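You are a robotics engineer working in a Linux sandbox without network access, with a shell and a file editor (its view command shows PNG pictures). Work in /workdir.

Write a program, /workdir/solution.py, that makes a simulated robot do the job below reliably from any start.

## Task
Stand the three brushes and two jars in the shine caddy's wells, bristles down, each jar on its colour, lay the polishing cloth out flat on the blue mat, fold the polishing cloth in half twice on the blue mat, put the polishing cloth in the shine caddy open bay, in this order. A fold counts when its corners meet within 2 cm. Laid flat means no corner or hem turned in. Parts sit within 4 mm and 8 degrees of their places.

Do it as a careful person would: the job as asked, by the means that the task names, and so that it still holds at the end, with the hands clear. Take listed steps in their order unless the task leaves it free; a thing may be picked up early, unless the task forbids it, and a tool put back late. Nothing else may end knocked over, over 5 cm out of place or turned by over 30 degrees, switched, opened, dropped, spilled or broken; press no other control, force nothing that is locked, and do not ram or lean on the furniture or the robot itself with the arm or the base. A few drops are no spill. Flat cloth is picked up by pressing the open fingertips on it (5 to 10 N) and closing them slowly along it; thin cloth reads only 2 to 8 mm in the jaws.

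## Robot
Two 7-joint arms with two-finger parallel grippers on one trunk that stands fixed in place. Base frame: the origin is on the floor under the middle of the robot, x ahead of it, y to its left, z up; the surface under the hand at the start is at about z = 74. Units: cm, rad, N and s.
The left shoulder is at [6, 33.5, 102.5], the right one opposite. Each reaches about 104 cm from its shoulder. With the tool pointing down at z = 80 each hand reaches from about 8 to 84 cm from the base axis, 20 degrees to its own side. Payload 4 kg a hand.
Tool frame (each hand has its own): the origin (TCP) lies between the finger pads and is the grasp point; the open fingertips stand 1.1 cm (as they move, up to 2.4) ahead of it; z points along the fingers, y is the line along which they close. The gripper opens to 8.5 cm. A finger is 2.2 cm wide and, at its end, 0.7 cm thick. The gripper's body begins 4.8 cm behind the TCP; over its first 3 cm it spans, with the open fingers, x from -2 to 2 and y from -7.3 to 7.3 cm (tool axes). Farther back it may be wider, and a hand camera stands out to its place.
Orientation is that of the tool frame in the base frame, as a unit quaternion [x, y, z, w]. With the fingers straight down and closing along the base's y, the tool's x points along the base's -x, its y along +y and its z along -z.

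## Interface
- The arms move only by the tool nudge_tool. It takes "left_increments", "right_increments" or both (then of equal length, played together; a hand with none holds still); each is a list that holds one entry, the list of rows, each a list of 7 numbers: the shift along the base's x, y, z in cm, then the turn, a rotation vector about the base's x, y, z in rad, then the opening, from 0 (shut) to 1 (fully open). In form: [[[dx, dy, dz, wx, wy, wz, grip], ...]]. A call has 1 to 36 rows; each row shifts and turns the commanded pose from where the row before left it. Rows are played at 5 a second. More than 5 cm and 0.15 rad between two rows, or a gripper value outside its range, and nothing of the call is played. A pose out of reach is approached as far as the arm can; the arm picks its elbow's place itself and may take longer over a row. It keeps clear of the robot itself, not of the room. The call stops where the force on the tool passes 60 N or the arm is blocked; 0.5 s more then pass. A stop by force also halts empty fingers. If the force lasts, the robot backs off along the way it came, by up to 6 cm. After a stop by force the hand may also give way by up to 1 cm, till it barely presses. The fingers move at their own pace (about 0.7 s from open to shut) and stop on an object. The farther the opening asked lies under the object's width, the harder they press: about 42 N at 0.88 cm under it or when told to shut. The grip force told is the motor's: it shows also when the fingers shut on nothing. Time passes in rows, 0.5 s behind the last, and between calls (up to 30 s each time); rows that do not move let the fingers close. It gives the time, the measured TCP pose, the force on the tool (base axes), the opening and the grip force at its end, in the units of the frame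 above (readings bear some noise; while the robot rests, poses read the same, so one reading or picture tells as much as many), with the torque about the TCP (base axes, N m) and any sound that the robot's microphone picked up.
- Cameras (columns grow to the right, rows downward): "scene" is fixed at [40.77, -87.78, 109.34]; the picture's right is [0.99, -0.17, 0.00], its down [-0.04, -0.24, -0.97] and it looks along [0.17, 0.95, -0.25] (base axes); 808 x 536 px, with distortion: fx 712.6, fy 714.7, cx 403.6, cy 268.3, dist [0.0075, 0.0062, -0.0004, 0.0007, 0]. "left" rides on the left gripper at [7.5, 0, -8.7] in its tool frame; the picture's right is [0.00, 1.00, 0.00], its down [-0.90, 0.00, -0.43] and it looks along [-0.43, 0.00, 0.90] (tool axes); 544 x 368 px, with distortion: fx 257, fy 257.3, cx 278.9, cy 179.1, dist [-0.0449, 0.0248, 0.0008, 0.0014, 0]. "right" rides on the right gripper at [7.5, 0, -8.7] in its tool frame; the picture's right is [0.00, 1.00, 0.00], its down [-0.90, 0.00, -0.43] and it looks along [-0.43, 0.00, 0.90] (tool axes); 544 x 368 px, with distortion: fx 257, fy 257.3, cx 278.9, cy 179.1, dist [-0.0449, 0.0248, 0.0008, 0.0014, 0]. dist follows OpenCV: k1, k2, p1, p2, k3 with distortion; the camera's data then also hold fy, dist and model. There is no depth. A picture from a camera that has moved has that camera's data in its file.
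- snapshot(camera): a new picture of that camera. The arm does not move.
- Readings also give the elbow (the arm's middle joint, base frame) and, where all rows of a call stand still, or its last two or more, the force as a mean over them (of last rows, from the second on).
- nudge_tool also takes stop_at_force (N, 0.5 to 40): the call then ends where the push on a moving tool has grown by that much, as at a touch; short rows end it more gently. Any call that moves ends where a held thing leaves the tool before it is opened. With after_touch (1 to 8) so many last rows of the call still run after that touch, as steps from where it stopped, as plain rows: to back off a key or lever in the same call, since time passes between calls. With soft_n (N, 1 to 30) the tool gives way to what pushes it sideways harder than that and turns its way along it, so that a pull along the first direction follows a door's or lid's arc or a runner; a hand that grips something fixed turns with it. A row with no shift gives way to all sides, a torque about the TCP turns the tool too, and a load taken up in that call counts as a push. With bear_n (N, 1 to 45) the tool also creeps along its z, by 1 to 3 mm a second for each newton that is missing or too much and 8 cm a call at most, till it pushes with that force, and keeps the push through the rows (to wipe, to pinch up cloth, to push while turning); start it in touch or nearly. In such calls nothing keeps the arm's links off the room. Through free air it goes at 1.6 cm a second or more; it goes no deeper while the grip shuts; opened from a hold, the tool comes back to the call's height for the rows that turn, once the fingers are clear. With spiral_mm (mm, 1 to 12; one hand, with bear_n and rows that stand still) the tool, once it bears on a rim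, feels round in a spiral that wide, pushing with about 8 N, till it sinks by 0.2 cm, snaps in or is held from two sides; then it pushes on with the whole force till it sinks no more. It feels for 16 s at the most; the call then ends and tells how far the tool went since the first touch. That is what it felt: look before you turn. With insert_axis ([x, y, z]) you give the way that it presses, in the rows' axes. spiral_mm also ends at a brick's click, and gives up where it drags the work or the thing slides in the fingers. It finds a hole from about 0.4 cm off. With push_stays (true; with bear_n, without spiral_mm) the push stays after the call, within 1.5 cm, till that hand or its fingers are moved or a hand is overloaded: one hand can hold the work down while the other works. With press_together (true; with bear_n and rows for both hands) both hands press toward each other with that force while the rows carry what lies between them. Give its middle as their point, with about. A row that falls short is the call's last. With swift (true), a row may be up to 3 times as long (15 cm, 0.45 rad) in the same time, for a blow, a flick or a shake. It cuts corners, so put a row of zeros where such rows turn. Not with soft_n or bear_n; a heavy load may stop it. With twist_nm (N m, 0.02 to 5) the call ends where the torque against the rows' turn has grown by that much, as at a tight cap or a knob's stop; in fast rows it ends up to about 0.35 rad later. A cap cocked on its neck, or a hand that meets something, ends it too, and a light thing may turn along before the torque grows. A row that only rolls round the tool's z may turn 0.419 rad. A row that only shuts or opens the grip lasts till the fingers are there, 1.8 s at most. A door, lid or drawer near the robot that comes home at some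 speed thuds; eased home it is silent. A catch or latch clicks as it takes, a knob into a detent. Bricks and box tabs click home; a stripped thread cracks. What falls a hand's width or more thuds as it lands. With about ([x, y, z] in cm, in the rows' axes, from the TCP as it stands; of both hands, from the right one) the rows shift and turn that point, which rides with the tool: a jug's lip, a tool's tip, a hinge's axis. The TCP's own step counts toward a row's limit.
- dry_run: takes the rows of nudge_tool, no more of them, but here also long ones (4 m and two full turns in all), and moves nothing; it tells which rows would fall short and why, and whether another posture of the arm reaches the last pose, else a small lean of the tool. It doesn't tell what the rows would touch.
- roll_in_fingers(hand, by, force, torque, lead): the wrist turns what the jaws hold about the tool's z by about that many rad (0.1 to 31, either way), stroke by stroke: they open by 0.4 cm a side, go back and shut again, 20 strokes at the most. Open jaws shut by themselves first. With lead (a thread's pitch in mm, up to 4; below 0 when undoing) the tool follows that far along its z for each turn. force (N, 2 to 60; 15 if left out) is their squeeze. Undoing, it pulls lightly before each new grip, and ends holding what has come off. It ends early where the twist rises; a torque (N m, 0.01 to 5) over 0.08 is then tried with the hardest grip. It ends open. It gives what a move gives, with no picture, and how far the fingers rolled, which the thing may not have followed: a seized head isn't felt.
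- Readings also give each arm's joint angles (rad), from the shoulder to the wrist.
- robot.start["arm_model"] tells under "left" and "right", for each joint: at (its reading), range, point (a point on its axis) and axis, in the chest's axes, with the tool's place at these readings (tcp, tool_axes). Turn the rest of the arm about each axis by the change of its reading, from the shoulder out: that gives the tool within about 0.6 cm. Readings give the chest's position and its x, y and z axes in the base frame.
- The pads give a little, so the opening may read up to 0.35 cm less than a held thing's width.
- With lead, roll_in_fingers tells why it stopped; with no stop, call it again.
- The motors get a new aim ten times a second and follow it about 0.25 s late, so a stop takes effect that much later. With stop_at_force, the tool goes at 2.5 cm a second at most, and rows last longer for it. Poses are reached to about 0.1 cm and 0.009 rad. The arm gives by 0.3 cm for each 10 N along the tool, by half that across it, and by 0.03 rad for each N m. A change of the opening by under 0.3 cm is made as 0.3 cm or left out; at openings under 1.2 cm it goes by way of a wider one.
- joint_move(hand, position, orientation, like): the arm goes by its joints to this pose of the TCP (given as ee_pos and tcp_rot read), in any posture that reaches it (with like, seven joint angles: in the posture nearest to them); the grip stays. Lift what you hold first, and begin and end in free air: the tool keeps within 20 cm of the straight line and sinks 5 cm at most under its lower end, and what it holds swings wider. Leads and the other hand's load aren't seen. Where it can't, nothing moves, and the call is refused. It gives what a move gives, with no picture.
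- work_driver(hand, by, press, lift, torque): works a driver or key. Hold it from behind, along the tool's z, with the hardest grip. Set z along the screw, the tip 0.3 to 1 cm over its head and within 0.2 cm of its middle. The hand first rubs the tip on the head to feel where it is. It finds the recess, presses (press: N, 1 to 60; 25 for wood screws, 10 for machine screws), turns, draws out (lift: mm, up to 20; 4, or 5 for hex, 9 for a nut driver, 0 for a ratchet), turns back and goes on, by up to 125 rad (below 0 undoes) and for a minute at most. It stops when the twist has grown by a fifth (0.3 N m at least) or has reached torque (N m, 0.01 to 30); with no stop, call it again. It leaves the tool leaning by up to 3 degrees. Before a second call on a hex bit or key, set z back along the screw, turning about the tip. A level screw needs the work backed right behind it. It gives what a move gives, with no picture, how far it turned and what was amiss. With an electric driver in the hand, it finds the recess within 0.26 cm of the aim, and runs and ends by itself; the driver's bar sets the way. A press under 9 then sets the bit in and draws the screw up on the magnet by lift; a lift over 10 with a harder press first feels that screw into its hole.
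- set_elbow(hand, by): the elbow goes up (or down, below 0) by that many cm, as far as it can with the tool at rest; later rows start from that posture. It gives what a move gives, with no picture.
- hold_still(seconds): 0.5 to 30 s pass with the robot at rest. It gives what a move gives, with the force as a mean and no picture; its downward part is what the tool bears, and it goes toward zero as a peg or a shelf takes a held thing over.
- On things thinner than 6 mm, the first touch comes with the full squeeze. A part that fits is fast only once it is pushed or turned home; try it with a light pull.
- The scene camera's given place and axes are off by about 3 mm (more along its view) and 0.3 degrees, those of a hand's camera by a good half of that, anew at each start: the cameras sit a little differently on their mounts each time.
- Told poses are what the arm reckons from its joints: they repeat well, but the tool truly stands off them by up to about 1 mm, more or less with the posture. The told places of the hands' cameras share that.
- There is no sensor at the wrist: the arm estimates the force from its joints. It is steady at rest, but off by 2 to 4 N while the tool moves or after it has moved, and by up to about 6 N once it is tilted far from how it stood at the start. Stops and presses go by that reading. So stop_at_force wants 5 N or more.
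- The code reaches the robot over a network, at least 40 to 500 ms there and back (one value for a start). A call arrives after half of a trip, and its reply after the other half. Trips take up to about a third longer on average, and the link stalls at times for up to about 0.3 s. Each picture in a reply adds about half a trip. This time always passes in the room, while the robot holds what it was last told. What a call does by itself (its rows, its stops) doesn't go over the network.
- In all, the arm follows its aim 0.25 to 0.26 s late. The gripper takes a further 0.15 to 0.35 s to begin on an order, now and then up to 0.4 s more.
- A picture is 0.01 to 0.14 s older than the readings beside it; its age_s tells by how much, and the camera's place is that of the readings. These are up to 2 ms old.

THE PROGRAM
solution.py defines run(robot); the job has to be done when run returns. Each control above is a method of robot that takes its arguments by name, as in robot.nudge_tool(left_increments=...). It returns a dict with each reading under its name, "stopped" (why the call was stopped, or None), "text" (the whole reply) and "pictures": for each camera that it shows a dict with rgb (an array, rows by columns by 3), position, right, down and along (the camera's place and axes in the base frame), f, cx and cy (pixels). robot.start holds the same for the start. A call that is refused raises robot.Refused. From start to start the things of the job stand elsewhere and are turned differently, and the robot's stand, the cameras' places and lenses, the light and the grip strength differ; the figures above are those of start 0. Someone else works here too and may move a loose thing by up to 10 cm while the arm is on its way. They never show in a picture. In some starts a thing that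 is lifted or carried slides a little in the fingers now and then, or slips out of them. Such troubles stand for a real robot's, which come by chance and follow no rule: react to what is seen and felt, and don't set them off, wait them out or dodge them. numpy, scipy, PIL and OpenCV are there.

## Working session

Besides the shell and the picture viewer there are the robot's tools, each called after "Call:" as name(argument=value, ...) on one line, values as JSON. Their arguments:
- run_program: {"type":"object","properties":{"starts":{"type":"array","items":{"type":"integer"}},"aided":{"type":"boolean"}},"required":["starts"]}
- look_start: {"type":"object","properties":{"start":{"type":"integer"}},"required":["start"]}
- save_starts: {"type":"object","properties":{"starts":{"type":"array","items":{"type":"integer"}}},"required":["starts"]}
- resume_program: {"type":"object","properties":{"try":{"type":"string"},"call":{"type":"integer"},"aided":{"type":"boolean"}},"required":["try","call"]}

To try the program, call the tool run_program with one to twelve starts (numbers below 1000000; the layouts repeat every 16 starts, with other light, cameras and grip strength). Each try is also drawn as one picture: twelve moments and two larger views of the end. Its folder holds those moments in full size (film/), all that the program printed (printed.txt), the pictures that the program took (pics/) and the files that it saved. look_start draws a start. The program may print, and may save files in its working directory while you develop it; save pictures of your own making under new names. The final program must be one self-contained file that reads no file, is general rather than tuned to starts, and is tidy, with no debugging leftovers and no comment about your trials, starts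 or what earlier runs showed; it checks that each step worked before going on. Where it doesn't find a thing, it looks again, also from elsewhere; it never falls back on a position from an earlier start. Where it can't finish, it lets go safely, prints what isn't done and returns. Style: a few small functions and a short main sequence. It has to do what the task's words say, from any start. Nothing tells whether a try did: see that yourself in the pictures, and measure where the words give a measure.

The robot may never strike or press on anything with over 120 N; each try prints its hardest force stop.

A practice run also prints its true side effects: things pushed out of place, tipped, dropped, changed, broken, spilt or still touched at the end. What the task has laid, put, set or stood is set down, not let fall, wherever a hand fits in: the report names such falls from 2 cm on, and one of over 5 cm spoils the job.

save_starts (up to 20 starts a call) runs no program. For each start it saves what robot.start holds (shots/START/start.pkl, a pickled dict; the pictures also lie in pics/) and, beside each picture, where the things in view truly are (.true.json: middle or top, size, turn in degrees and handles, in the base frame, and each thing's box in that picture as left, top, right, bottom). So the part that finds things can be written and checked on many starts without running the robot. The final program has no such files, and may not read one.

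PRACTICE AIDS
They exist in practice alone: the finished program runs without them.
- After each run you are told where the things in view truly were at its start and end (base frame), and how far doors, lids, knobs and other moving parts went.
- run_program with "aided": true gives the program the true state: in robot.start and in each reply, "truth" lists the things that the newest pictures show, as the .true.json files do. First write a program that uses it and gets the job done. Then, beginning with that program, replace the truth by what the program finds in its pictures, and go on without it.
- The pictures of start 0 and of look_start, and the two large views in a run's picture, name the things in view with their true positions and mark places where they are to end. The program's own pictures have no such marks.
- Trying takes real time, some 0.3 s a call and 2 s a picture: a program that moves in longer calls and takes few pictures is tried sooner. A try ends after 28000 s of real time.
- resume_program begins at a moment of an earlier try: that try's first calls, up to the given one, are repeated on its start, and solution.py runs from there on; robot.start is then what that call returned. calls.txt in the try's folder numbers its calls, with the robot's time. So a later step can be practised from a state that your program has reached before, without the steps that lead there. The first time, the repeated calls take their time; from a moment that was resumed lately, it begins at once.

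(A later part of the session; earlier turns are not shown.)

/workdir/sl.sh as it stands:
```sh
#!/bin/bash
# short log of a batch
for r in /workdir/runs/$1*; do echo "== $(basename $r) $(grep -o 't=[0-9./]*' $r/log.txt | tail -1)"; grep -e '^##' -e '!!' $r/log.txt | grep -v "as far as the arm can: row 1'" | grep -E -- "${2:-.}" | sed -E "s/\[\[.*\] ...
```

Call:
run_program(starts=[32,33,34,35,36,37,38,39,40,41,42,43], aided=true)

```text
start 32: the program ran to its end; ended at 723 s after 333 calls; force stops 0; side effects: none; picture: runs/103_start32/film.png
truly, at the start (base frame, cm): black cream jar middle [62.6, -14.2, 77.1], turned -8.0 degrees; brown cream jar middle [54.9, -13.1, 77.1], turned -8.0 degrees; dauber brush middle [69.2, -14.7, 78.8], turned -98.0 degrees; dauber brush middle [68.2, -22.6, 78.7], turned -98.0 degrees; shine brush middle [57.7, -21.2, 76.9], turned -8.0 degrees; polishing cloth middle [77.4, 1.1, 76.0], its own corners [[69.3, 7.5, 74.2], [68.4, -2.7, 74.2], [84.4, -0.3, 74.3], [81.9, 13.1, 74.5]], 34% lying open; blue mat top [70.8, 3.0, 74.1], turned -90.0 degrees; shine caddy open bay top [61.3, -17.7, 74.9], turned -8.0 degrees; navy cream jar middle [57.3, 26.3, 76.1], turned -90.0 degrees; suede brush middle [68.3, 26.3, 76.0], turned -2.0 degrees; thumb nut middle [55.8, -41.2, 74.7], turned -90.0 degrees; spacer middle [55.8, -46.8, 75.7], turned -90.0 degrees; thumb nut middle [62.0, -41.2, 74.7], turned -90.0 degrees; spacer middle [62.0, -46.8, 75.7], turned -90.0 degrees; brown carton right bottom flap middle [58.3, 40.5, 74.5], turned to -0.0 degrees (shut 90.0, open 0.0); lace box middle [81.0, 26.3, 75.3], turned 2.0 degrees
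truly, at the end (base frame, cm): black cream jar middle [75.8, -13.9, 77.1], turned -7.0 degrees; brown cream jar middle [83.2, -14.7, 77.1], turned -7.0 degrees; dauber brush middle [75.3, -19.6, 78.8], turned -105.0 degrees; dauber brush middle [82.3, -20.6, 78.8], turned -90.0 degrees; shine brush middle [77.8, -25.7, 76.8], turned -8.0 degrees; polishing cloth middle [70.7, 7.2, 74.4], its own corners [[54.6, -5.5, 75.2], [86.0, -5.4, 74.2], [86.8, 19.9, 74.2], [54.7, 19.3, 75.1]], 97% lying open; blue mat top [70.8, 3.0, 74.1], turned -90.0 degrees; shine caddy open bay top [61.3, -17.7, 74.9], turned -7.0 degrees; thumb nut middle [55.8, -41.2, 74.7], turned -90.0 degrees; shine caddy middle [67.9, -18.5, 75.5], turned -7.0 degrees; thumb nut middle [62.0, -41.2, 74.7], turned -90.0 degrees; spacer middle [55.8, -46.8, 75.7], turned -90.0 degrees; spacer middle [62.0, -46.8, 75.7], turned -90.0 degrees; thumb nut middle [68.2, -41.2, 74.7], turned -90.0 degrees; suede brush middle [68.3, 26.3, 76.0], turned -2.0 degrees; navy cream jar middle [55.7, 29.0, 76.1], turned -91.0 degrees
truly, parts that move: brown carton right bottom flap turns from 90 (shut) to 0 (open) degrees: -0 at the start, -0 to -0 on the way, -0 at the end; brown carton right wall turns from 90 (shut) to 0 (open) degrees: 2 at the start, 2 to 2 on the way, 2 at the end; brown carton back bottom flap turns from 90 (shut) to 0 (open) degrees: 0 at the start, 0 to 0 on the way, 0 at the end; brown carton back wall turns from 90 (shut) to 0 (open) degrees: 178 at the start, 178 to 178 on the way, 178 at the end; brown carton right top flap turns from 90 (shut) to 0 (open) degrees: -0 at the start, -0 to -0 on the way, -0 at the end; brown carton back top flap turns from 90 (shut) to 0 (open) degrees: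 0 at the start, 0 to 0 on the way, 0 at the end; brown carton front bottom flap turns from 90 (shut) to 0 (open) degrees: 0 at the start, 0 to 0 on the way, 0 at the end

start 33: the program ran to its end; ended at 1203 s after 674 calls; force stops 0; side effects: none; picture: runs/103_start33/film.png
truly, at the start (base frame, cm): black cream jar middle [61.8, -17.3, 77.0], turned 4.0 degrees; brown cream jar middle [54.1, -17.8, 77.0], turned 4.0 degrees; dauber brush middle [68.4, -16.5, 78.8], turned -86.0 degrees; dauber brush middle [69.0, -24.5, 78.7], turned -86.0 degrees; shine brush middle [58.4, -25.2, 76.9], turned 4.0 degrees; polishing cloth middle [77.4, 1.1, 76.0], its own corners [[69.3, 7.5, 74.2], [68.4, -2.7, 74.2], [84.4, -0.3, 74.3], [81.9, 13.1, 74.5]], 34% lying open; blue mat top [70.8, 3.0, 74.1], turned -90.0 degrees; shine caddy open bay top [61.3, -21.0, 74.9], turned 4.0 degrees; thumb nut middle [55.8, -41.2, 74.7], turned -90.0 degrees; spacer middle [55.8, -46.8, 75.7], turned -90.0 degrees; thumb nut middle [62.0, -41.2, 74.7], turned -90.0 degrees; spacer middle [62.0, -46.8, 75.7], turned -90.0 degrees; thumb nut middle [68.2, -41.2, 74.7], turned -90.0 degrees; spacer middle [68.2, -46.8, 75.7], turned -90.0 degrees; sole brush middle [56.3, -56.5, 76.0], turned -88.0 degrees; navy cream jar middle [57.3, 26.3, 76.1], turned -90.0 degrees
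truly, at the end (base frame, cm): black cream jar middle [74.9, -14.4, 77.1], turned 4.0 degrees; brown cream jar middle [82.2, -14.1, 77.1], turned -13.0 degrees; dauber brush middle [75.3, -20.4, 78.8], turned -89.0 degrees; dauber brush middle [82.4, -19.7, 78.8], turned -80.0 degrees; shine brush middle [78.9, -25.8, 76.8], turned 4.0 degrees; polishing cloth middle [70.0, 4.6, 74.4], its own corners [[53.5, 16.8, 74.8], [85.6, 17.1, 75.0], [85.0, -7.8, 75.0], [54.8, -6.5, 76.0]], 97% lying open; blue mat top [70.8, 3.0, 74.1], turned -90.0 degrees; shine caddy open bay top [61.2, -21.0, 74.9], turned 4.0 degrees; thumb nut middle [55.8, -41.2, 74.7], turned -90.0 degrees; thumb nut middle [62.0, -41.2, 74.7], turned -90.0 degrees; shine caddy middle [67.8, -20.6, 75.5], turned 4.0 degrees; spacer middle [55.8, -46.8, 75.7], turned -90.0 degrees; spacer middle [62.0, -46.8, 75.7], turned -90.0 degrees; thumb nut middle [68.2, -41.2, 74.7], turned -90.0 degrees; spacer middle [68.2, -46.8, 75.7], turned -90.0 degrees; navy cream jar middle [57.8, 27.8, 76.1], turned -88.0 degrees
truly, parts that move: brown carton right wall turns from 90 (shut) to 0 (open) degrees: 2 at the start, 2 to 2 on the way, 2 at the end; brown carton back bottom flap turns from 90 (shut) to 0 (open) degrees: 0 at the start, 0 to 0 on the way, 0 at the end; brown carton back wall turns from 90 (shut) to 0 (open) degrees: 178 at the start, 178 to 178 on the way, 178 at the end; brown carton right top flap turns from 90 (shut) to 0 (open) degrees: -0 at the start, -0 to -0 on the way, -0 at the end; brown carton right bottom flap turns from 90 (shut) to 0 (open) degrees: -0 at the start, -0 to -0 on the way, -0 at the end; brown carton back top flap turns from 90 (shut) to 0 (open) degrees: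 0 at the start, 0 to 0 on the way, 0 at the end

start 34: the program ran to its end; ended at 670 s after 351 calls; force stops 0; side effects: polishing cloth is still touched; picture: runs/103_start34/film.png
truly, at the start (base frame, cm): black cream jar middle [65.2, -23.6, 76.9], turned 0.0 degrees; brown cream jar middle [57.4, -23.6, 76.9], turned 0.0 degrees; dauber brush middle [71.8, -23.3, 78.7], turned -90.0 degrees; dauber brush middle [71.8, -31.3, 78.7], turned -90.0 degrees; shine brush middle [61.2, -31.3, 76.8], turned 0.0 degrees; polishing cloth middle [73.6, -4.6, 76.1], its own corners [[69.5, 3.0, 74.6], [65.0, -3.8, 74.2], [78.8, -6.6, 74.2], [82.2, 3.2, 74.3]], 26% lying open; blue mat top [70.8, 3.0, 74.1], turned -90.0 degrees; shine caddy open bay top [64.3, -27.3, 74.8], turned 0.0 degrees; thumb nut middle [55.8, -41.2, 74.7], turned -90.0 degrees; spacer middle [55.8, -46.8, 75.7], turned -90.0 degrees; thumb nut middle [62.0, -41.2, 74.7], turned -90.0 degrees; spacer middle [62.0, -46.8, 75.7], turned -90.0 degrees; navy cream jar middle [57.3, 26.3, 76.1], turned -90.0 degrees; sole brush middle [56.3, -56.5, 76.0], turned -88.0 degrees; thumb nut middle [68.2, -41.2, 74.7], turned -90.0 degrees; spacer middle [68.2, -46.8, 75.7], turned -90.0 degrees
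truly, at the end (base frame, cm): black cream jar middle [78.5, -21.6, 76.9], turned 0.0 degrees; brown cream jar middle [85.6, -21.6, 76.9], turned 0.0 degrees; dauber brush middle [78.4, -27.4, 78.7], turned -78.0 degrees; dauber brush middle [85.7, -27.4, 78.7], turned -88.0 degrees; shine brush middle [82.1, -33.3, 76.8], turned 0.0 degrees; polishing cloth middle [54.7, 4.5, 76.2], its own corners [[47.0, -4.5, 74.6], [47.0, -4.1, 73.8], [48.4, 5.4, 83.1], [48.3, 5.5, 82.5]], 29% lying open; blue mat top [70.8, 3.0, 74.1], turned -90.0 degrees; shine caddy open bay top [64.4, -27.3, 74.8], turned 0.0 degrees; navy cream jar middle [57.3, 26.3, 76.1], turned -90.0 degrees; suede brush middle [68.3, 26.3, 76.0], turned -2.0 degrees; lace box middle [81.0, 26.3, 75.3], turned 2.0 degrees; shiny stud middle [95.4, 4.8, 90.8], turned -90.0 degrees; brown carton right bottom flap middle [58.3, 40.5, 74.5], turned to -0.0 degrees (shut 90.0, open 0.0); brown carton right wall middle [67.3, 40.5, 74.5], turned to 2.0 degrees (shut 90.0, open 0.0); shine caddy middle [71.0, -27.3, 75.4], turned 0.0 degrees; football boot middle [98.3, 6.0, 82.0], turned -90.0 degrees
truly, parts that move: brown carton right bottom flap turns from 90 (shut) to 0 (open) degrees: -0 at the start, -0 to -0 on the way, -0 at the end; brown carton right wall turns from 90 (shut) to 0 (open) degrees: 2 at the start, 2 to 2 on the way, 2 at the end; brown carton back bottom flap turns from 90 (shut) to 0 (open) degrees: 0 at the start, 0 to 0 on the way, 0 at the end; brown carton back wall turns from 90 (shut) to 0 (open) degrees: 178 at the start, 178 to 178 on the way, 178 at the end; brown carton back top flap turns from 90 (shut) to 0 (open) degrees: 0 at the start, 0 to 0 on the way, 0 at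 the end; brown carton front bottom flap turns from 90 (shut) to 0 (open) degrees: 0 at the start, 0 to 0 on the way, 0 at the end; brown carton right top flap turns from 90 (shut) to 0 (open) degrees: -0 at the start, -0 to -0 on the way, -0 at the end

start 35: the program ran to its end; ended at 704 s after 370 calls; force stops 0; side effects: none; picture: runs/103_start35/film.png
truly, at the start (base frame, cm): black cream jar middle [65.2, -13.6, 76.9], turned 0.0 degrees; brown cream jar middle [57.4, -13.6, 76.9], turned 0.0 degrees; dauber brush middle [71.8, -13.3, 78.7], turned -90.0 degrees; dauber brush middle [71.8, -21.3, 78.7], turned -90.0 degrees; shine brush middle [61.2, -21.3, 76.8], turned 0.0 degrees; polishing cloth middle [71.5, 10.3, 76.3], its own corners [[63.7, 17.2, 74.2], [62.8, 7.3, 74.3], [78.8, 11.3, 74.2], [73.8, 19.6, 74.5]], 27% lying open; blue mat top [70.8, 13.0, 74.1], turned -90.0 degrees; shine caddy open bay top [64.3, -17.3, 74.8], turned 0.0 degrees; thumb nut middle [55.8, -31.2, 74.7], turned -90.0 degrees; spacer middle [55.8, -36.8, 75.7], turned -90.0 degrees; thumb nut middle [62.0, -31.2, 74.7], turned -90.0 degrees; spacer middle [62.0, -36.8, 75.7], turned -90.0 degrees; sole brush middle [56.3, -46.5, 76.0], turned -88.0 degrees; thumb nut middle [68.2, -31.2, 74.7], turned -90.0 degrees; spacer middle [68.2, -36.8, 75.7], turned -90.0 degrees; sole brush middle [62.5, -46.5, 76.0], turned -91.0 degrees
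truly, at the end (base frame, cm): black cream jar middle [78.3, -11.7, 76.9], turned 0.0 degrees; brown cream jar middle [85.7, -11.6, 76.9], turned 1.0 degrees; dauber brush middle [78.4, -17.5, 78.7], turned -88.0 degrees; dauber brush middle [85.6, -17.5, 78.7], turned -88.0 degrees; shine brush middle [81.9, -23.2, 76.8], turned 0.0 degrees; polishing cloth middle [69.9, 12.6, 74.4], its own corners [[54.2, -0.4, 75.3], [85.9, 1.7, 75.4], [86.0, 25.8, 74.5], [54.2, 24.0, 75.3]], 97% lying open; blue mat top [70.8, 13.0, 74.1], turned -90.0 degrees; shine caddy open bay top [64.3, -17.3, 74.8], turned 0.0 degrees; thumb nut middle [55.8, -31.2, 74.7], turned -90.0 degrees; thumb nut middle [62.0, -31.2, 74.7], turned -90.0 degrees; spacer middle [55.8, -36.8, 75.7], turned -90.0 degrees; spacer middle [62.0, -36.8, 75.7], turned -90.0 degrees; thumb nut middle [68.2, -31.2, 74.7], turned -90.0 degrees; shine caddy middle [71.0, -17.3, 75.4], turned 0.0 degrees; spacer middle [68.2, -36.8, 75.7], turned -90.0 degrees; navy cream jar middle [57.3, 36.3, 76.1], turned -90.0 degrees
truly, parts that move: brown carton right bottom flap turns from 90 (shut) to 0 (open) degrees: -0 at the start, -0 to -0 on the way, -0 at the end; brown carton right wall turns from 90 (shut) to 0 (open) degrees: 2 at the start, 2 to 2 on the way, 2 at the end; brown carton back bottom flap turns from 90 (shut) to 0 (open) degrees: 0 at the start, 0 to 0 on the way, 0 at the end; brown carton back wall turns from 90 (shut) to 0 (open) degrees: 178 at the start, 178 to 178 on the way, 178 at the end; brown carton right top flap turns from 90 (shut) to 0 (open) degrees: -0 at the start, -0 to -0 on the way, -0 at the end; brown carton back top flap turns from 90 (shut) to 0 (open) degrees: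 0 at the start, 0 to 0 on the way, 0 at the end; brown carton front bottom flap turns from 90 (shut) to 0 (open) degrees: 0 at the start, 0 to 0 on the way, 0 at the end

start 36: the program ran to its end; ended at 856 s after 363 calls; force stops 0; side effects: none; picture: runs/103_start36/film.png
truly, at the start (base frame, cm): black cream jar middle [65.2, -13.6, 76.9], turned 0.0 degrees; brown cream jar middle [57.4, -13.6, 76.9], turned 0.0 degrees; dauber brush middle [71.8, -13.3, 78.7], turned -90.0 degrees; dauber brush middle [71.8, -21.3, 78.7], turned -90.0 degrees; shine brush middle [61.2, -21.3, 76.8], turned 0.0 degrees; polishing cloth middle [77.2, 4.6, 76.1], its own corners [[70.2, 12.6, 77.3], [68.8, 5.5, 74.2], [83.0, 1.4, 74.2], [86.7, 10.9, 76.1]], 25% lying open; blue mat top [70.8, 13.0, 74.1], turned -90.0 degrees; shine caddy open bay top [64.3, -17.3, 74.8], turned 0.0 degrees; navy cream jar middle [57.3, 36.3, 76.1], turned -90.0 degrees; suede brush middle [68.3, 36.3, 76.0], turned -2.0 degrees; thumb nut middle [55.8, -31.2, 74.7], turned -90.0 degrees; brown carton right bottom flap middle [58.3, 50.5, 74.5], turned to -0.0 degrees (shut 90.0, open 0.0); spacer middle [55.8, -36.8, 75.7], turned -90.0 degrees; thumb nut middle [62.0, -31.2, 74.7], turned -90.0 degrees; lace box middle [81.0, 36.3, 75.3], turned 2.0 degrees; brown carton back bottom flap middle [57.9, 54.0, 75.2], turned to 0.0 degrees (shut 90.0, open 0.0)
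truly, at the end (base frame, cm): black cream jar middle [78.4, -11.7, 76.9], turned -1.0 degrees; brown cream jar middle [85.7, -11.7, 76.9], turned 0.0 degrees; dauber brush middle [78.3, -17.5, 78.7], turned -85.0 degrees; dauber brush middle [85.6, -17.5, 78.7], turned -90.0 degrees; shine brush middle [81.8, -23.4, 76.8], turned 0.0 degrees; polishing cloth middle [70.5, 13.4, 74.3], its own corners [[54.5, 26.4, 74.2], [87.1, 25.6, 74.3], [86.3, 1.9, 75.4], [54.3, 2.2, 75.4]], 96% lying open; blue mat top [70.8, 13.0, 74.1], turned -90.0 degrees; shine caddy open bay top [64.4, -17.3, 74.8], turned 0.0 degrees; thumb nut middle [55.8, -31.2, 74.7], turned -90.0 degrees; thumb nut middle [62.0, -31.2, 74.7], turned -90.0 degrees; spacer middle [55.8, -36.8, 75.7], turned -90.0 degrees; spacer middle [62.0, -36.8, 75.7], turned -90.0 degrees; thumb nut middle [68.2, -31.2, 74.7], turned -90.0 degrees; shine caddy middle [71.0, -17.3, 75.4], turned 0.0 degrees; spacer middle [68.2, -36.8, 75.7], turned -90.0 degrees; navy cream jar middle [57.3, 36.3, 76.1], turned -90.0 degrees
truly, parts that move: brown carton right bottom flap turns from 90 (shut) to 0 (open) degrees: -0 at the start, -0 to -0 on the way, -0 at the end; brown carton back bottom flap turns from 90 (shut) to 0 (open) degrees: 0 at the start, 0 to 0 on the way, 0 at the end; brown carton right wall turns from 90 (shut) to 0 (open) degrees: 2 at the start, 2 to 2 on the way, 2 at the end; brown carton back wall turns from 90 (shut) to 0 (open) degrees: 178 at the start, 178 to 178 on the way, 178 at the end; brown carton right top flap turns from 90 (shut) to 0 (open) degrees: -0 at the start, -0 to -0 on the way, -0 at the end; brown carton back top flap turns from 90 (shut) to 0 (open) degrees: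 0 at the start, 0 to 0 on the way, 0 at the end

start 37: the program ran to its end; ended at 848 s after 397 calls; force stops 0; side effects: none; picture: runs/103_start37/film.png
truly, at the start (base frame, cm): black cream jar middle [65.2, -23.6, 76.9], turned 0.0 degrees; brown cream jar middle [57.4, -23.6, 76.9], turned 0.0 degrees; dauber brush middle [71.8, -23.3, 78.7], turned -90.0 degrees; dauber brush middle [71.8, -31.3, 78.7], turned -90.0 degrees; shine brush middle [61.2, -31.3, 76.8], turned 0.0 degrees; polishing cloth middle [78.4, 0.7, 76.0], its own corners [[69.9, 6.0, 74.2], [72.1, -4.4, 74.2], [86.4, 5.6, 74.2], [83.3, 9.1, 75.0]], 27% lying open; blue mat top [70.8, 3.0, 74.1], turned -90.0 degrees; shine caddy open bay top [64.3, -27.3, 74.8], turned 0.0 degrees; thumb nut middle [55.8, -41.2, 74.7], turned -90.0 degrees; navy cream jar middle [57.3, 26.3, 76.1], turned -90.0 degrees; spacer middle [55.8, -46.8, 75.7], turned -90.0 degrees; thumb nut middle [62.0, -41.2, 74.7], turned -90.0 degrees; spacer middle [62.0, -46.8, 75.7], turned -90.0 degrees; thumb nut middle [68.2, -41.2, 74.7], turned -90.0 degrees; suede brush middle [68.3, 26.3, 76.0], turned -2.0 degrees; sole brush middle [56.3, -56.5, 76.0], turned -88.0 degrees
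truly, at the end (base frame, cm): black cream jar middle [78.5, -21.8, 76.9], turned 0.0 degrees; brown cream jar middle [85.7, -21.7, 76.9], turned 0.0 degrees; dauber brush middle [78.4, -27.5, 78.7], turned -88.0 degrees; dauber brush middle [85.6, -27.5, 78.7], turned -87.0 degrees; shine brush middle [82.0, -33.3, 76.8], turned 0.0 degrees; polishing cloth middle [55.4, 0.1, 74.6], its own corners [[47.4, -6.3, 73.6], [47.6, -5.8, 73.8], [47.9, -5.0, 74.7], [48.4, -5.5, 74.9]], 26% lying open; blue mat top [70.8, 3.0, 74.1], turned -90.0 degrees; shine caddy open bay top [64.3, -27.3, 74.8], turned 0.0 degrees; navy cream jar middle [57.3, 26.3, 76.1], turned -90.0 degrees; suede brush middle [68.3, 26.3, 76.0], turned -2.0 degrees; shine caddy middle [71.0, -27.3, 75.4], turned 0.0 degrees; brown carton right bottom flap middle [58.3, 40.5, 74.5], turned to -0.0 degrees (shut 90.0, open 0.0); thumb nut middle [55.8, -41.2, 74.7], turned -90.0 degrees; thumb nut middle [62.0, -41.2, 74.7], turned -90.0 degrees; brown carton back bottom flap middle [57.9, 44.0, 75.2], turned to 0.0 degrees (shut 90.0, open 0.0); lace box middle [81.0, 26.3, 75.3], turned 2.0 degrees
truly, parts that move: brown carton right wall turns from 90 (shut) to 0 (open) degrees: 2 at the start, 2 to 2 on the way, 2 at the end; brown carton back bottom flap turns from 90 (shut) to 0 (open) degrees: 0 at the start, 0 to 0 on the way, 0 at the end; brown carton back wall turns from 90 (shut) to 0 (open) degrees: 178 at the start, 178 to 178 on the way, 178 at the end; brown carton right top flap turns from 90 (shut) to 0 (open) degrees: -0 at the start, -0 to -0 on the way, -0 at the end; brown carton right bottom flap turns from 90 (shut) to 0 (open) degrees: -0 at the start, -0 to -0 on the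 way, -0 at the end; brown carton back top flap turns from 90 (shut) to 0 (open) degrees: 0 at the start, 0 to 0 on the way, 0 at the end; brown carton front bottom flap turns from 90 (shut) to 0 (open) degrees: 0 at the start, 0 to 0 on the way, 0 at the end

start 38: the program ran to its end; ended at 591 s after 315 calls; force stops 0; side effects: none; picture: runs/103_start38/film.png
truly, at the start (base frame, cm): black cream jar middle [65.2, -23.6, 76.9], turned 0.0 degrees; brown cream jar middle [57.4, -23.6, 76.9], turned 0.0 degrees; dauber brush middle [71.8, -23.3, 78.7], turned -90.0 degrees; dauber brush middle [71.8, -31.3, 78.7], turned -90.0 degrees; shine brush middle [61.2, -31.3, 76.8], turned 0.0 degrees; polishing cloth middle [78.0, -0.5, 76.1], its own corners [[69.5, 4.4, 75.7], [70.6, -4.5, 74.2], [84.8, 0.8, 74.2], [81.8, 10.3, 74.4]], 26% lying open; blue mat top [70.8, 3.0, 74.1], turned -90.0 degrees; shine caddy open bay top [64.3, -27.3, 74.8], turned 0.0 degrees; thumb nut middle [55.8, -41.2, 74.7], turned -90.0 degrees; spacer middle [55.8, -46.8, 75.7], turned -90.0 degrees; thumb nut middle [62.0, -41.2, 74.7], turned -90.0 degrees; spacer middle [62.0, -46.8, 75.7], turned -90.0 degrees; thumb nut middle [68.2, -41.2, 74.7], turned -90.0 degrees; spacer middle [68.2, -46.8, 75.7], turned -90.0 degrees; sole brush middle [56.3, -56.5, 76.0], turned -88.0 degrees; sole brush middle [62.5, -56.5, 76.0], turned -91.0 degrees
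truly, at the end (base frame, cm): black cream jar middle [78.5, -21.5, 76.9], turned 0.0 degrees; brown cream jar middle [85.7, -21.6, 76.9], turned 0.0 degrees; dauber brush middle [78.3, -27.4, 78.7], turned -87.0 degrees; dauber brush middle [85.6, -27.4, 78.7], turned -75.0 degrees; shine brush middle [81.9, -33.3, 76.8], turned 0.0 degrees; polishing cloth middle [61.4, 4.1, 74.0], its own corners [[48.9, -7.8, 70.2], [76.5, -9.6, 74.8], [77.9, 15.7, 75.2], [47.7, 17.5, 72.0]], 93% lying open; blue mat top [70.8, 3.0, 74.1], turned -90.0 degrees; shine caddy open bay top [64.4, -27.3, 74.8], turned 0.0 degrees; thumb nut middle [55.8, -41.2, 74.7], turned -90.0 degrees; thumb nut middle [62.0, -41.2, 74.7], turned -90.0 degrees; spacer middle [55.8, -46.8, 75.7], turned -90.0 degrees; spacer middle [62.0, -46.8, 75.7], turned -90.0 degrees; thumb nut middle [68.2, -41.2, 74.7], turned -90.0 degrees; shine caddy middle [71.1, -27.3, 75.4], turned 0.0 degrees; spacer middle [68.2, -46.8, 75.7], turned -90.0 degrees; thumb nut middle [74.4, -41.2, 74.7], turned -90.0 degrees
truly, parts that move: brown carton right wall turns from 90 (shut) to 0 (open) degrees: 2 at the start, 2 to 2 on the way, 2 at the end; brown carton back bottom flap turns from 90 (shut) to 0 (open) degrees: 0 at the start, 0 to 0 on the way, 0 at the end; brown carton back wall turns from 90 (shut) to 0 (open) degrees: 178 at the start, 178 to 178 on the way, 178 at the end; brown carton right top flap turns from 90 (shut) to 0 (open) degrees: -0 at the start, -0 to -0 on the way, -0 at the end; brown carton right bottom flap turns from 90 (shut) to 0 (open) degrees: -0 at the start, -0 to -0 on the way, -0 at the end; brown carton back top flap turns from 90 (shut) to 0 (open) degrees: 0 at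 the start, 0 to 0 on the way, 0 at the end; brown carton front bottom flap turns from 90 (shut) to 0 (open) degrees: 0 at the start, 0 to 0 on the way, 0 at the end

start 39: the program ran to its end; ended at 732 s after 360 calls; force stops 0; side effects: none; picture: runs/103_start39/film.png
truly, at the start (base frame, cm): black cream jar middle [65.2, -23.6, 76.9], turned 0.0 degrees; brown cream jar middle [57.4, -23.6, 76.9], turned 0.0 degrees; dauber brush middle [71.8, -23.3, 78.7], turned -90.0 degrees; dauber brush middle [71.8, -31.3, 78.7], turned -90.0 degrees; shine brush middle [61.2, -31.3, 76.8], turned 0.0 degrees; polishing cloth middle [77.8, -0.6, 76.2], its own corners [[69.3, 5.1, 74.2], [70.1, -4.4, 74.2], [84.0, 1.8, 74.2], [78.9, 10.3, 74.6]], 27% lying open; blue mat top [70.8, 3.0, 74.1], turned -90.0 degrees; shine caddy open bay top [64.3, -27.3, 74.8], turned 0.0 degrees; navy cream jar middle [57.3, 26.3, 76.1], turned -90.0 degrees; suede brush middle [68.3, 26.3, 76.0], turned -2.0 degrees; thumb nut middle [55.8, -41.2, 74.7], turned -90.0 degrees; spacer middle [55.8, -46.8, 75.7], turned -90.0 degrees; thumb nut middle [62.0, -41.2, 74.7], turned -90.0 degrees; spacer middle [62.0, -46.8, 75.7], turned -90.0 degrees; thumb nut middle [68.2, -41.2, 74.7], turned -90.0 degrees; brown carton right bottom flap middle [58.3, 40.5, 74.5], turned to -0.0 degrees (shut 90.0, open 0.0)
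truly, at the end (base frame, cm): black cream jar middle [78.4, -21.7, 76.9], turned -2.0 degrees; brown cream jar middle [85.7, -21.7, 76.9], turned 0.0 degrees; dauber brush middle [78.4, -27.6, 78.7], turned -88.0 degrees; dauber brush middle [85.6, -27.6, 78.7], turned -87.0 degrees; shine brush middle [81.9, -33.4, 76.8], turned 0.0 degrees; polishing cloth middle [68.4, 3.9, 74.4], its own corners [[81.4, 17.1, 74.2], [52.9, 14.5, 74.5], [54.2, -9.4, 74.7], [84.4, -7.1, 75.8]], 93% lying open; blue mat top [70.8, 3.0, 74.1], turned -90.0 degrees; shine caddy open bay top [64.3, -27.3, 74.8], turned 0.0 degrees; thumb nut middle [55.8, -41.2, 74.7], turned -90.0 degrees; thumb nut middle [62.0, -41.2, 74.7], turned -90.0 degrees; spacer middle [55.8, -46.8, 75.7], turned -90.0 degrees; spacer middle [62.0, -46.8, 75.7], turned -90.0 degrees; thumb nut middle [68.2, -41.2, 74.7], turned -90.0 degrees; shine caddy middle [71.0, -27.3, 75.4], turned 0.0 degrees; spacer middle [68.2, -46.8, 75.7], turned -90.0 degrees; navy cream jar middle [57.3, 26.3, 76.1], turned -90.0 degrees
truly, parts that move: brown carton right bottom flap turns from 90 (shut) to 0 (open) degrees: -0 at the start, -0 to -0 on the way, -0 at the end; brown carton right wall turns from 90 (shut) to 0 (open) degrees: 2 at the start, 2 to 2 on the way, 2 at the end; brown carton back bottom flap turns from 90 (shut) to 0 (open) degrees: 0 at the start, 0 to 0 on the way, 0 at the end; brown carton back wall turns from 90 (shut) to 0 (open) degrees: 178 at the start, 178 to 178 on the way, 178 at the end; brown carton right top flap turns from 90 (shut) to 0 (open) degrees: -0 at the start, -0 to -0 on the way, -0 at the end; brown carton back top flap turns from 90 (shut) to 0 (open) degrees: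 0 at the start, 0 to 0 on the way, 0 at the end

start 40: the program ran to its end; ended at 549 s after 279 calls; force stops 0; side effects: none; picture: runs/103_start40/film.png
truly, at the start (base frame, cm): black cream jar middle [65.2, -23.6, 76.9], turned 0.0 degrees; brown cream jar middle [57.4, -23.6, 76.9], turned 0.0 degrees; dauber brush middle [71.8, -23.3, 78.7], turned -90.0 degrees; dauber brush middle [71.8, -31.3, 78.7], turned -90.0 degrees; shine brush middle [61.2, -31.3, 76.8], turned 0.0 degrees; polishing cloth middle [79.1, 1.2, 75.9], its own corners [[70.7, 7.0, 74.2], [70.1, -1.2, 74.4], [86.1, 0.7, 74.2], [85.0, 12.5, 74.4]], 33% lying open; blue mat top [70.8, 3.0, 74.1], turned -90.0 degrees; shine caddy open bay top [64.3, -27.3, 74.8], turned 0.0 degrees; thumb nut middle [55.8, -41.2, 74.7], turned -90.0 degrees; spacer middle [55.8, -46.8, 75.7], turned -90.0 degrees; thumb nut middle [62.0, -41.2, 74.7], turned -90.0 degrees; spacer middle [62.0, -46.8, 75.7], turned -90.0 degrees; thumb nut middle [68.2, -41.2, 74.7], turned -90.0 degrees; spacer middle [68.2, -46.8, 75.7], turned -90.0 degrees; sole brush middle [56.3, -56.5, 76.0], turned -88.0 degrees; shine caddy middle [71.0, -27.3, 75.4], turned 0.0 degrees
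truly, at the end (base frame, cm): black cream jar middle [78.4, -21.7, 76.9], turned 0.0 degrees; brown cream jar middle [85.6, -21.7, 76.9], turned 0.0 degrees; dauber brush middle [78.4, -27.5, 78.7], turned -89.0 degrees; dauber brush middle [85.6, -27.5, 78.7], turned -70.0 degrees; shine brush middle [81.9, -33.3, 76.8], turned -1.0 degrees; polishing cloth middle [54.6, -0.2, 74.5], its own corners [[47.6, -6.1, 74.1], [48.1, -6.6, 75.3], [47.5, -7.0, 73.2], [47.1, -6.6, 73.9]], 26% lying open; blue mat top [70.8, 3.0, 74.1], turned -90.0 degrees; shine caddy open bay top [64.3, -27.3, 74.8], turned 0.0 degrees; navy cream jar middle [57.3, 26.3, 76.1], turned -90.0 degrees; suede brush middle [68.3, 26.3, 76.0], turned -2.0 degrees; shine caddy middle [71.0, -27.3, 75.4], turned 0.0 degrees; thumb nut middle [55.8, -41.2, 74.7], turned -90.0 degrees; brown carton right bottom flap middle [58.3, 40.5, 74.5], turned to -0.0 degrees (shut 90.0, open 0.0); thumb nut middle [62.0, -41.2, 74.7], turned -90.0 degrees; brown carton back bottom flap middle [57.9, 44.0, 75.2], turned to 0.0 degrees (shut 90.0, open 0.0); lace box middle [81.0, 26.3, 75.3], turned 2.0 degrees
truly, parts that move: brown carton right wall turns from 90 (shut) to 0 (open) degrees: 2 at the start, 2 to 2 on the way, 2 at the end; brown carton back bottom flap turns from 90 (shut) to 0 (open) degrees: 0 at the start, 0 to 0 on the way, 0 at the end; brown carton back wall turns from 90 (shut) to 0 (open) degrees: 178 at the start, 178 to 178 on the way, 178 at the end; brown carton right top flap turns from 90 (shut) to 0 (open) degrees: -0 at the start, -0 to -0 on the way, -0 at the end; brown carton right bottom flap turns from 90 (shut) to 0 (open) degrees: -0 at the start, -0 to -0 on the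 way, -0 at the end; brown carton back top flap turns from 90 (shut) to 0 (open) degrees: 0 at the start, 0 to 0 on the way, 0 at the end

start 41: the program ran to its end; ended at 784 s after 371 calls; force stops 0; side effects: none; picture: runs/103_start41/film.png
truly, at the start (base frame, cm): black cream jar middle [66.8, -18.6, 77.0], turned -15.0 degrees; brown cream jar middle [59.3, -16.6, 77.0], turned -15.0 degrees; dauber brush middle [73.3, -20.0, 78.8], turned -105.0 degrees; dauber brush middle [71.3, -27.7, 78.7], turned -105.0 degrees; shine brush middle [61.0, -25.0, 76.9], turned -15.0 degrees; polishing cloth middle [73.9, 4.0, 76.1], its own corners [[68.5, 11.6, 74.2], [65.8, 1.8, 74.2], [81.5, 3.1, 74.2], [76.9, 14.6, 74.2]], 28% lying open; blue mat top [70.8, 3.0, 74.1], turned -90.0 degrees; shine caddy open bay top [65.1, -22.0, 74.9], turned -15.0 degrees; navy cream jar middle [57.3, 26.3, 76.1], turned -90.0 degrees; suede brush middle [68.3, 26.3, 76.0], turned -2.0 degrees; thumb nut middle [55.8, -41.2, 74.7], turned -90.0 degrees; thumb nut middle [62.0, -41.2, 74.7], turned -90.0 degrees; spacer middle [55.8, -46.8, 75.7], turned -90.0 degrees; brown carton right bottom flap middle [58.3, 40.5, 74.5], turned to -0.0 degrees (shut 90.0, open 0.0); spacer middle [62.0, -46.8, 75.7], turned -90.0 degrees; thumb nut middle [68.2, -41.2, 74.7], turned -90.0 degrees
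truly, at the end (base frame, cm): black cream jar middle [80.1, -20.0, 77.0], turned -15.0 degrees; brown cream jar middle [87.0, -21.9, 77.0], turned -17.0 degrees; dauber brush middle [78.6, -25.7, 78.8], turned -103.0 degrees; dauber brush middle [85.5, -27.5, 78.7], turned -101.0 degrees; shine brush middle [80.5, -32.2, 76.8], turned -15.0 degrees; polishing cloth middle [55.7, -0.6, 74.6], its own corners [[47.8, -6.5, 74.2], [48.4, -5.8, 73.4], [48.2, -6.4, 75.0], [48.8, -6.4, 74.7]], 26% lying open; blue mat top [70.8, 3.0, 74.1], turned -90.0 degrees; shine caddy open bay top [65.0, -21.9, 74.9], turned -15.0 degrees; navy cream jar middle [57.6, 27.6, 76.1], turned -88.0 degrees; suede brush middle [68.3, 26.3, 76.0], turned -2.0 degrees; shine caddy middle [71.5, -23.6, 75.5], turned -15.0 degrees; thumb nut middle [55.8, -41.2, 74.7], turned -90.0 degrees; brown carton right bottom flap middle [58.3, 40.5, 74.5], turned to -0.0 degrees (shut 90.0, open 0.0); thumb nut middle [62.0, -41.2, 74.7], turned -90.0 degrees; brown carton back bottom flap middle [57.9, 44.0, 75.2], turned to 0.0 degrees (shut 90.0, open 0.0); lace box middle [81.0, 26.3, 75.3], turned 2.0 degrees
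truly, parts that move: brown carton right bottom flap turns from 90 (shut) to 0 (open) degrees: -0 at the start, -0 to -0 on the way, -0 at the end; brown carton right wall turns from 90 (shut) to 0 (open) degrees: 2 at the start, 2 to 2 on the way, 2 at the end; brown carton back bottom flap turns from 90 (shut) to 0 (open) degrees: 0 at the start, 0 to 0 on the way, 0 at the end; brown carton back wall turns from 90 (shut) to 0 (open) degrees: 178 at the start, 178 to 178 on the way, 178 at the end; brown carton right top flap turns from 90 (shut) to 0 (open) degrees: -0 at the start, -0 to -0 on the way, -0 at the end; brown carton back top flap turns from 90 (shut) to 0 (open) degrees: 0 at the start, 0 to 0 on the way, 0 at the end

start 42: the program ran to its end; ended at 514 s after 264 calls; force stops 0; side effects: none; picture: runs/103_start42/film.png
truly, at the start (base frame, cm): black cream jar middle [65.2, -23.6, 76.9], turned 0.0 degrees; brown cream jar middle [57.4, -23.6, 76.9], turned 0.0 degrees; dauber brush middle [71.8, -23.3, 78.7], turned -90.0 degrees; dauber brush middle [71.8, -31.3, 78.7], turned -90.0 degrees; shine brush middle [61.2, -31.3, 76.8], turned 0.0 degrees; polishing cloth middle [73.0, -5.8, 76.2], its own corners [[64.5, -0.6, 74.4], [64.6, -7.0, 74.2], [78.0, -5.3, 74.2], [79.8, 2.5, 74.8]], 25% lying open; blue mat top [70.8, 3.0, 74.1], turned -90.0 degrees; shine caddy open bay top [64.3, -27.3, 74.8], turned 0.0 degrees; navy cream jar middle [57.3, 26.3, 76.1], turned -90.0 degrees; suede brush middle [68.3, 26.3, 76.0], turned -2.0 degrees; thumb nut middle [55.8, -41.2, 74.7], turned -90.0 degrees; spacer middle [55.8, -46.8, 75.7], turned -90.0 degrees; brown carton right bottom flap middle [58.3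, 40.5, 74.5], turned to -0.0 degrees (shut 90.0, open 0.0); thumb nut middle [62.0, -41.2, 74.7], turned -90.0 degrees; spacer middle [62.0, -46.8, 75.7], turned -90.0 degrees; brown carton back bottom flap middle [57.9, 44.0, 75.2], turned to 0.0 degrees (shut 90.0, open 0.0)
truly, at the end (base frame, cm): black cream jar middle [78.4, -21.7, 76.9], turned 0.0 degrees; brown cream jar middle [85.6, -21.6, 76.9], turned 0.0 degrees; dauber brush middle [78.4, -27.5, 78.7], turned -89.0 degrees; dauber brush middle [85.5, -27.6, 78.7], turned -90.0 degrees; shine brush middle [82.0, -33.3, 76.8], turned 0.0 degrees; polishing cloth middle [61.0, 3.3, 74.0], its own corners [[78.0, 15.0, 74.2], [47.7, 16.7, 71.7], [48.0, -8.4, 69.5], [75.6, -10.1, 74.4]], 90% lying open; blue mat top [70.8, 3.0, 74.1], turned -90.0 degrees; shine caddy open bay top [64.3, -27.3, 74.8], turned 0.0 degrees; thumb nut middle [55.8, -41.2, 74.7], turned -90.0 degrees; thumb nut middle [62.0, -41.2, 74.7], turned -90.0 degrees; spacer middle [55.8, -46.8, 75.7], turned -90.0 degrees; spacer middle [62.0, -46.8, 75.7], turned -90.0 degrees; thumb nut middle [68.2, -41.2, 74.7], turned -90.0 degrees; shine caddy middle [71.0, -27.3, 75.4], turned 0.0 degrees; spacer middle [68.2, -46.8, 75.7], turned -90.0 degrees; thumb nut middle [74.4, -41.2, 74.7], turned -90.0 degrees
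truly, parts that move: brown carton right bottom flap turns from 90 (shut) to 0 (open) degrees: -0 at the start, -0 to -0 on the way, -0 at the end; brown carton back bottom flap turns from 90 (shut) to 0 (open) degrees: 0 at the start, 0 to 0 on the way, 0 at the end; brown carton right wall turns from 90 (shut) to 0 (open) degrees: 2 at the start, 2 to 2 on the way, 2 at the end; brown carton back wall turns from 90 (shut) to 0 (open) degrees: 178 at the start, 178 to 178 on the way, 178 at the end; brown carton right top flap turns from 90 (shut) to 0 (open) degrees: -0 at the start, -0 to -0 on the way, -0 at the end

start 43: the program ran to its end; ended at 517 s after 255 calls; force stops 0; side effects: none; picture: runs/103_start43/film.png
truly, at the start (base frame, cm): black cream jar middle [65.2, -23.6, 76.9], turned 0.0 degrees; brown cream jar middle [57.4, -23.6, 76.9], turned 0.0 degrees; dauber brush middle [71.8, -23.3, 78.7], turned -90.0 degrees; dauber brush middle [71.8, -31.3, 78.7], turned -90.0 degrees; shine brush middle [61.2, -31.3, 76.8], turned 0.0 degrees; polishing cloth middle [78.1, -6.7, 76.0], its own corners [[73.6, 1.3, 74.2], [69.3, -7.7, 74.5], [84.9, -9.8, 74.2], [84.1, 0.9, 74.3]], 24% lying open; blue mat top [70.8, 3.0, 74.1], turned -90.0 degrees; shine caddy open bay top [64.3, -27.3, 74.8], turned 0.0 degrees; navy cream jar middle [57.3, 26.3, 76.1], turned -90.0 degrees; suede brush middle [68.3, 26.3, 76.0], turned -2.0 degrees; thumb nut middle [55.8, -41.2, 74.7], turned -90.0 degrees; spacer middle [55.8, -46.8, 75.7], turned -90.0 degrees; thumb nut middle [62.0, -41.2, 74.7], turned -90.0 degrees; spacer middle [62.0, -46.8, 75.7], turned -90.0 degrees; thumb nut middle [68.2, -41.2, 74.7], turned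 -90.0 degrees; sole brush middle [56.3, -56.5, 76.0], turned -88.0 degrees
truly, at the end (base frame, cm): black cream jar middle [78.5, -21.7, 76.9], turned 0.0 degrees; brown cream jar middle [85.6, -21.7, 76.9], turned 0.0 degrees; dauber brush middle [78.4, -27.5, 78.7], turned -90.0 degrees; dauber brush middle [85.7, -27.5, 78.7], turned -90.0 degrees; shine brush middle [82.0, -33.3, 76.8], turned 0.0 degrees; polishing cloth middle [55.0, 0.3, 74.5], its own corners [[47.2, -5.8, 73.3], [47.5, -5.8, 74.1], [48.0, -5.8, 74.4], [47.9, -5.6, 74.5]], 26% lying open; blue mat top [70.8, 3.0, 74.1], turned -90.0 degrees; shine caddy open bay top [64.3, -27.3, 74.8], turned 0.0 degrees; navy cream jar middle [57.3, 26.3, 76.1], turned -90.0 degrees; suede brush middle [68.3, 26.3, 76.0], turned -2.0 degrees; shine caddy middle [71.0, -27.3, 75.4], turned 0.0 degrees; brown carton right bottom flap middle [58.3, 40.5, 74.5], turned to -0.0 degrees (shut 90.0, open 0.0); thumb nut middle [55.8, -41.2, 74.7], turned -90.0 degrees; thumb nut middle [62.0, -41.2, 74.7], turned -90.0 degrees; brown carton back bottom flap middle [57.9, 44.0, 75.2], turned to 0.0 degrees (shut 90.0, open 0.0); brown carton right wall middle [67.3, 40.5, 74.5], turned to 2.0 degrees (shut 90.0, open 0.0)
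truly, parts that move: brown carton right bottom flap turns from 90 (shut) to 0 (open) degrees: -0 at the start, -0 to -0 on the way, -0 at the end; brown carton right wall turns from 90 (shut) to 0 (open) degrees: 2 at the start, 2 to 2 on the way, 2 at the end; brown carton back bottom flap turns from 90 (shut) to 0 (open) degrees: 0 at the start, 0 to 0 on the way, 0 at the end; brown carton back wall turns from 90 (shut) to 0 (open) degrees: 178 at the start, 178 to 178 on the way, 178 at the end; brown carton front bottom flap turns from 90 (shut) to 0 (open) degrees: 0 at the start, 0 to 0 on the way, 0 at the end; brown carton back top flap turns from 90 (shut) to 0 (open) degrees: 0 at the start, 0 to 0 on the way, 0 at the end; brown carton right top flap turns from 90 (shut) to 0 (open) degrees: -0 at the start, -0 to -0 on the way, -0 at the end
```

```bash
cd /workdir; ./sl.sh 103 'drop|trouble|FAILED|STEP|stand up|!!' 800
```

```text
== 103_start32 t=721.5/1703
 !! [the right tool went since the first touch: [-0.16, -0.42, ;drop 1.7 [];trouble dropped; !! [the right tool went since the first touch: [-0.28, 0.28, -;STEP parts done;STEP None;STEP left;STEP pat;STEP near;STEP left; !! [stopped in row 1 (left hand: the held thing left the tool;STEP pat;STEP right;STEP pat;STEP near;FAILED the cloth could not be laid flat;

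== 103_start33 t=1202.6/2227
drop 4.8 [(brown, 37, [82.5, -13.9, 78.1]];trouble dropped;stand up jar [ 82.81 -13.92 74.56 0. ] 180 yaw 0.0 lean 19.0 33 err [ 0.31 -0.02 -0.04] yaw 5.0 tilt 37;trouble the fingers met something on their way to the jar;trouble the jar was not found;stand up jar [ 82.83 -13.87 74.37 0. ] 180 yaw 0.0 lean 19.0 33 err [ 0.33 0.03 -0.23] yaw 5.0 tilt 37;trouble the fingers met something on their way to the jar;stand up jar [ 82.82 -13.9 74.44 0. ] 180 yaw 0.0 lean 19.0 33 err [ 0.32 0. -0.16] yaw 5.0 tilt 37;trouble the fingers met something on their way to the jar;stand up jar [ 82.82 -13.88 74.4 0. ] 180 yaw 0.0 lean 19.0 33 err [ 0.32 0.02 -0.2 ] yaw 5.0 tilt 37;trouble the fingers met something on their way to the jar;trouble the jar was not found;stand up jar [ 82.57 -13.94 75.07 10.93]

== 103_start34 t=669.7/1754
drop 1.7 [(daube, 6, [72.0, -29.1, 78.8]];trouble dropped; !! [the right tool went since the first touch: [0.09, 0.06, -0;STEP parts done;STEP None;STEP left;STEP pat;STEP left;STEP pat;STEP flat;STEP f1; !! [left hand out of reach: joint 1 at its end (1 is at the sh;FAILED the hands cannot get there;

== 103_start35 t=703.9/1591
drop 4.8 [];trouble dropped;STEP parts done;STEP None;STEP left;STEP pat;STEP left;STEP pat;STEP near;STEP pat;STEP right;STEP left; !! [stopped in row 1 (left hand: the held thing left the tool;FAILED the cloth could not be laid flat;

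== 103_start36 t=853.5/1806
drop 1.7 [];trouble dropped; !! [stopped in row 5 (right hand: the held thing left the too;trouble the jar slipped out of the fingers;STEP parts done;STEP None;STEP left;STEP pat;STEP near;STEP pat;STEP left;STEP pat;STEP near;STEP pat;STEP left;FAILED the cloth could not be laid flat;

== 103_start37 t=847.8/2285
drop 1.7 [];trouble dropped;STEP parts done;STEP None;trouble the cloth does not open;STEP None;STEP right;STEP pat;STEP flat;STEP f1;STEP f2; !! [right hand out of reach: joint 4 at its end (1 is at the s;FAILED the hands cannot get there;

== 103_start38 t=591.1/1160
drop 1.7 [];trouble dropped; !! [the right tool went since the first touch: [0.17, 0.15, -0;STEP parts done;STEP None;STEP left;STEP pat;STEP left;STEP pat;STEP near; !! [stopped in row 1 (left hand: the held thing left the tool;STEP pat;STEP flat;FAILED the cloth could not be slid to the tables edge;

== 103_start39 t=731.0/1790
STEP parts done;STEP None;STEP right;STEP left;STEP pat;STEP left;STEP pat;STEP near;FAILED the cloth could not be laid flat;

== 103_start40 t=548.3/1090
drop 1.7 [];trouble dropped;STEP parts done;STEP None;STEP near;STEP pat;STEP flat;STEP f1;STEP f2; !! [right hand out of reach: joint 4 at its end (1 is at the s;FAILED the hands cannot get there;

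== 103_start41 t=783.1/1815
drop 4.8 [];trouble dropped;STEP parts done;STEP None;STEP left;STEP pat;STEP near;STEP pat;STEP left;STEP pat;STEP near;STEP pat;STEP flat;STEP f1;STEP f2; !! [right hand out of reach: joint 4 at its end (1 is at the s;FAILED the hands cannot get there;

== 103_start42 t=513.3/952
drop 1.7 [];trouble dropped;STEP parts done;STEP None;STEP near;STEP pat;STEP right;STEP pat;STEP flat;FAILED the cloth could not be slid to the tables edge;

== 103_start43 t=517.0/999
drop 3.6 [];trouble dropped;STEP parts done;STEP None; !! [stopped in row 1 (right hand: the held thing left the too;STEP pat;STEP flat;STEP f1;STEP f2; !! [right hand out of reach: joint 4 at its end (1 is at the s;FAILED the hands cannot get there;
```

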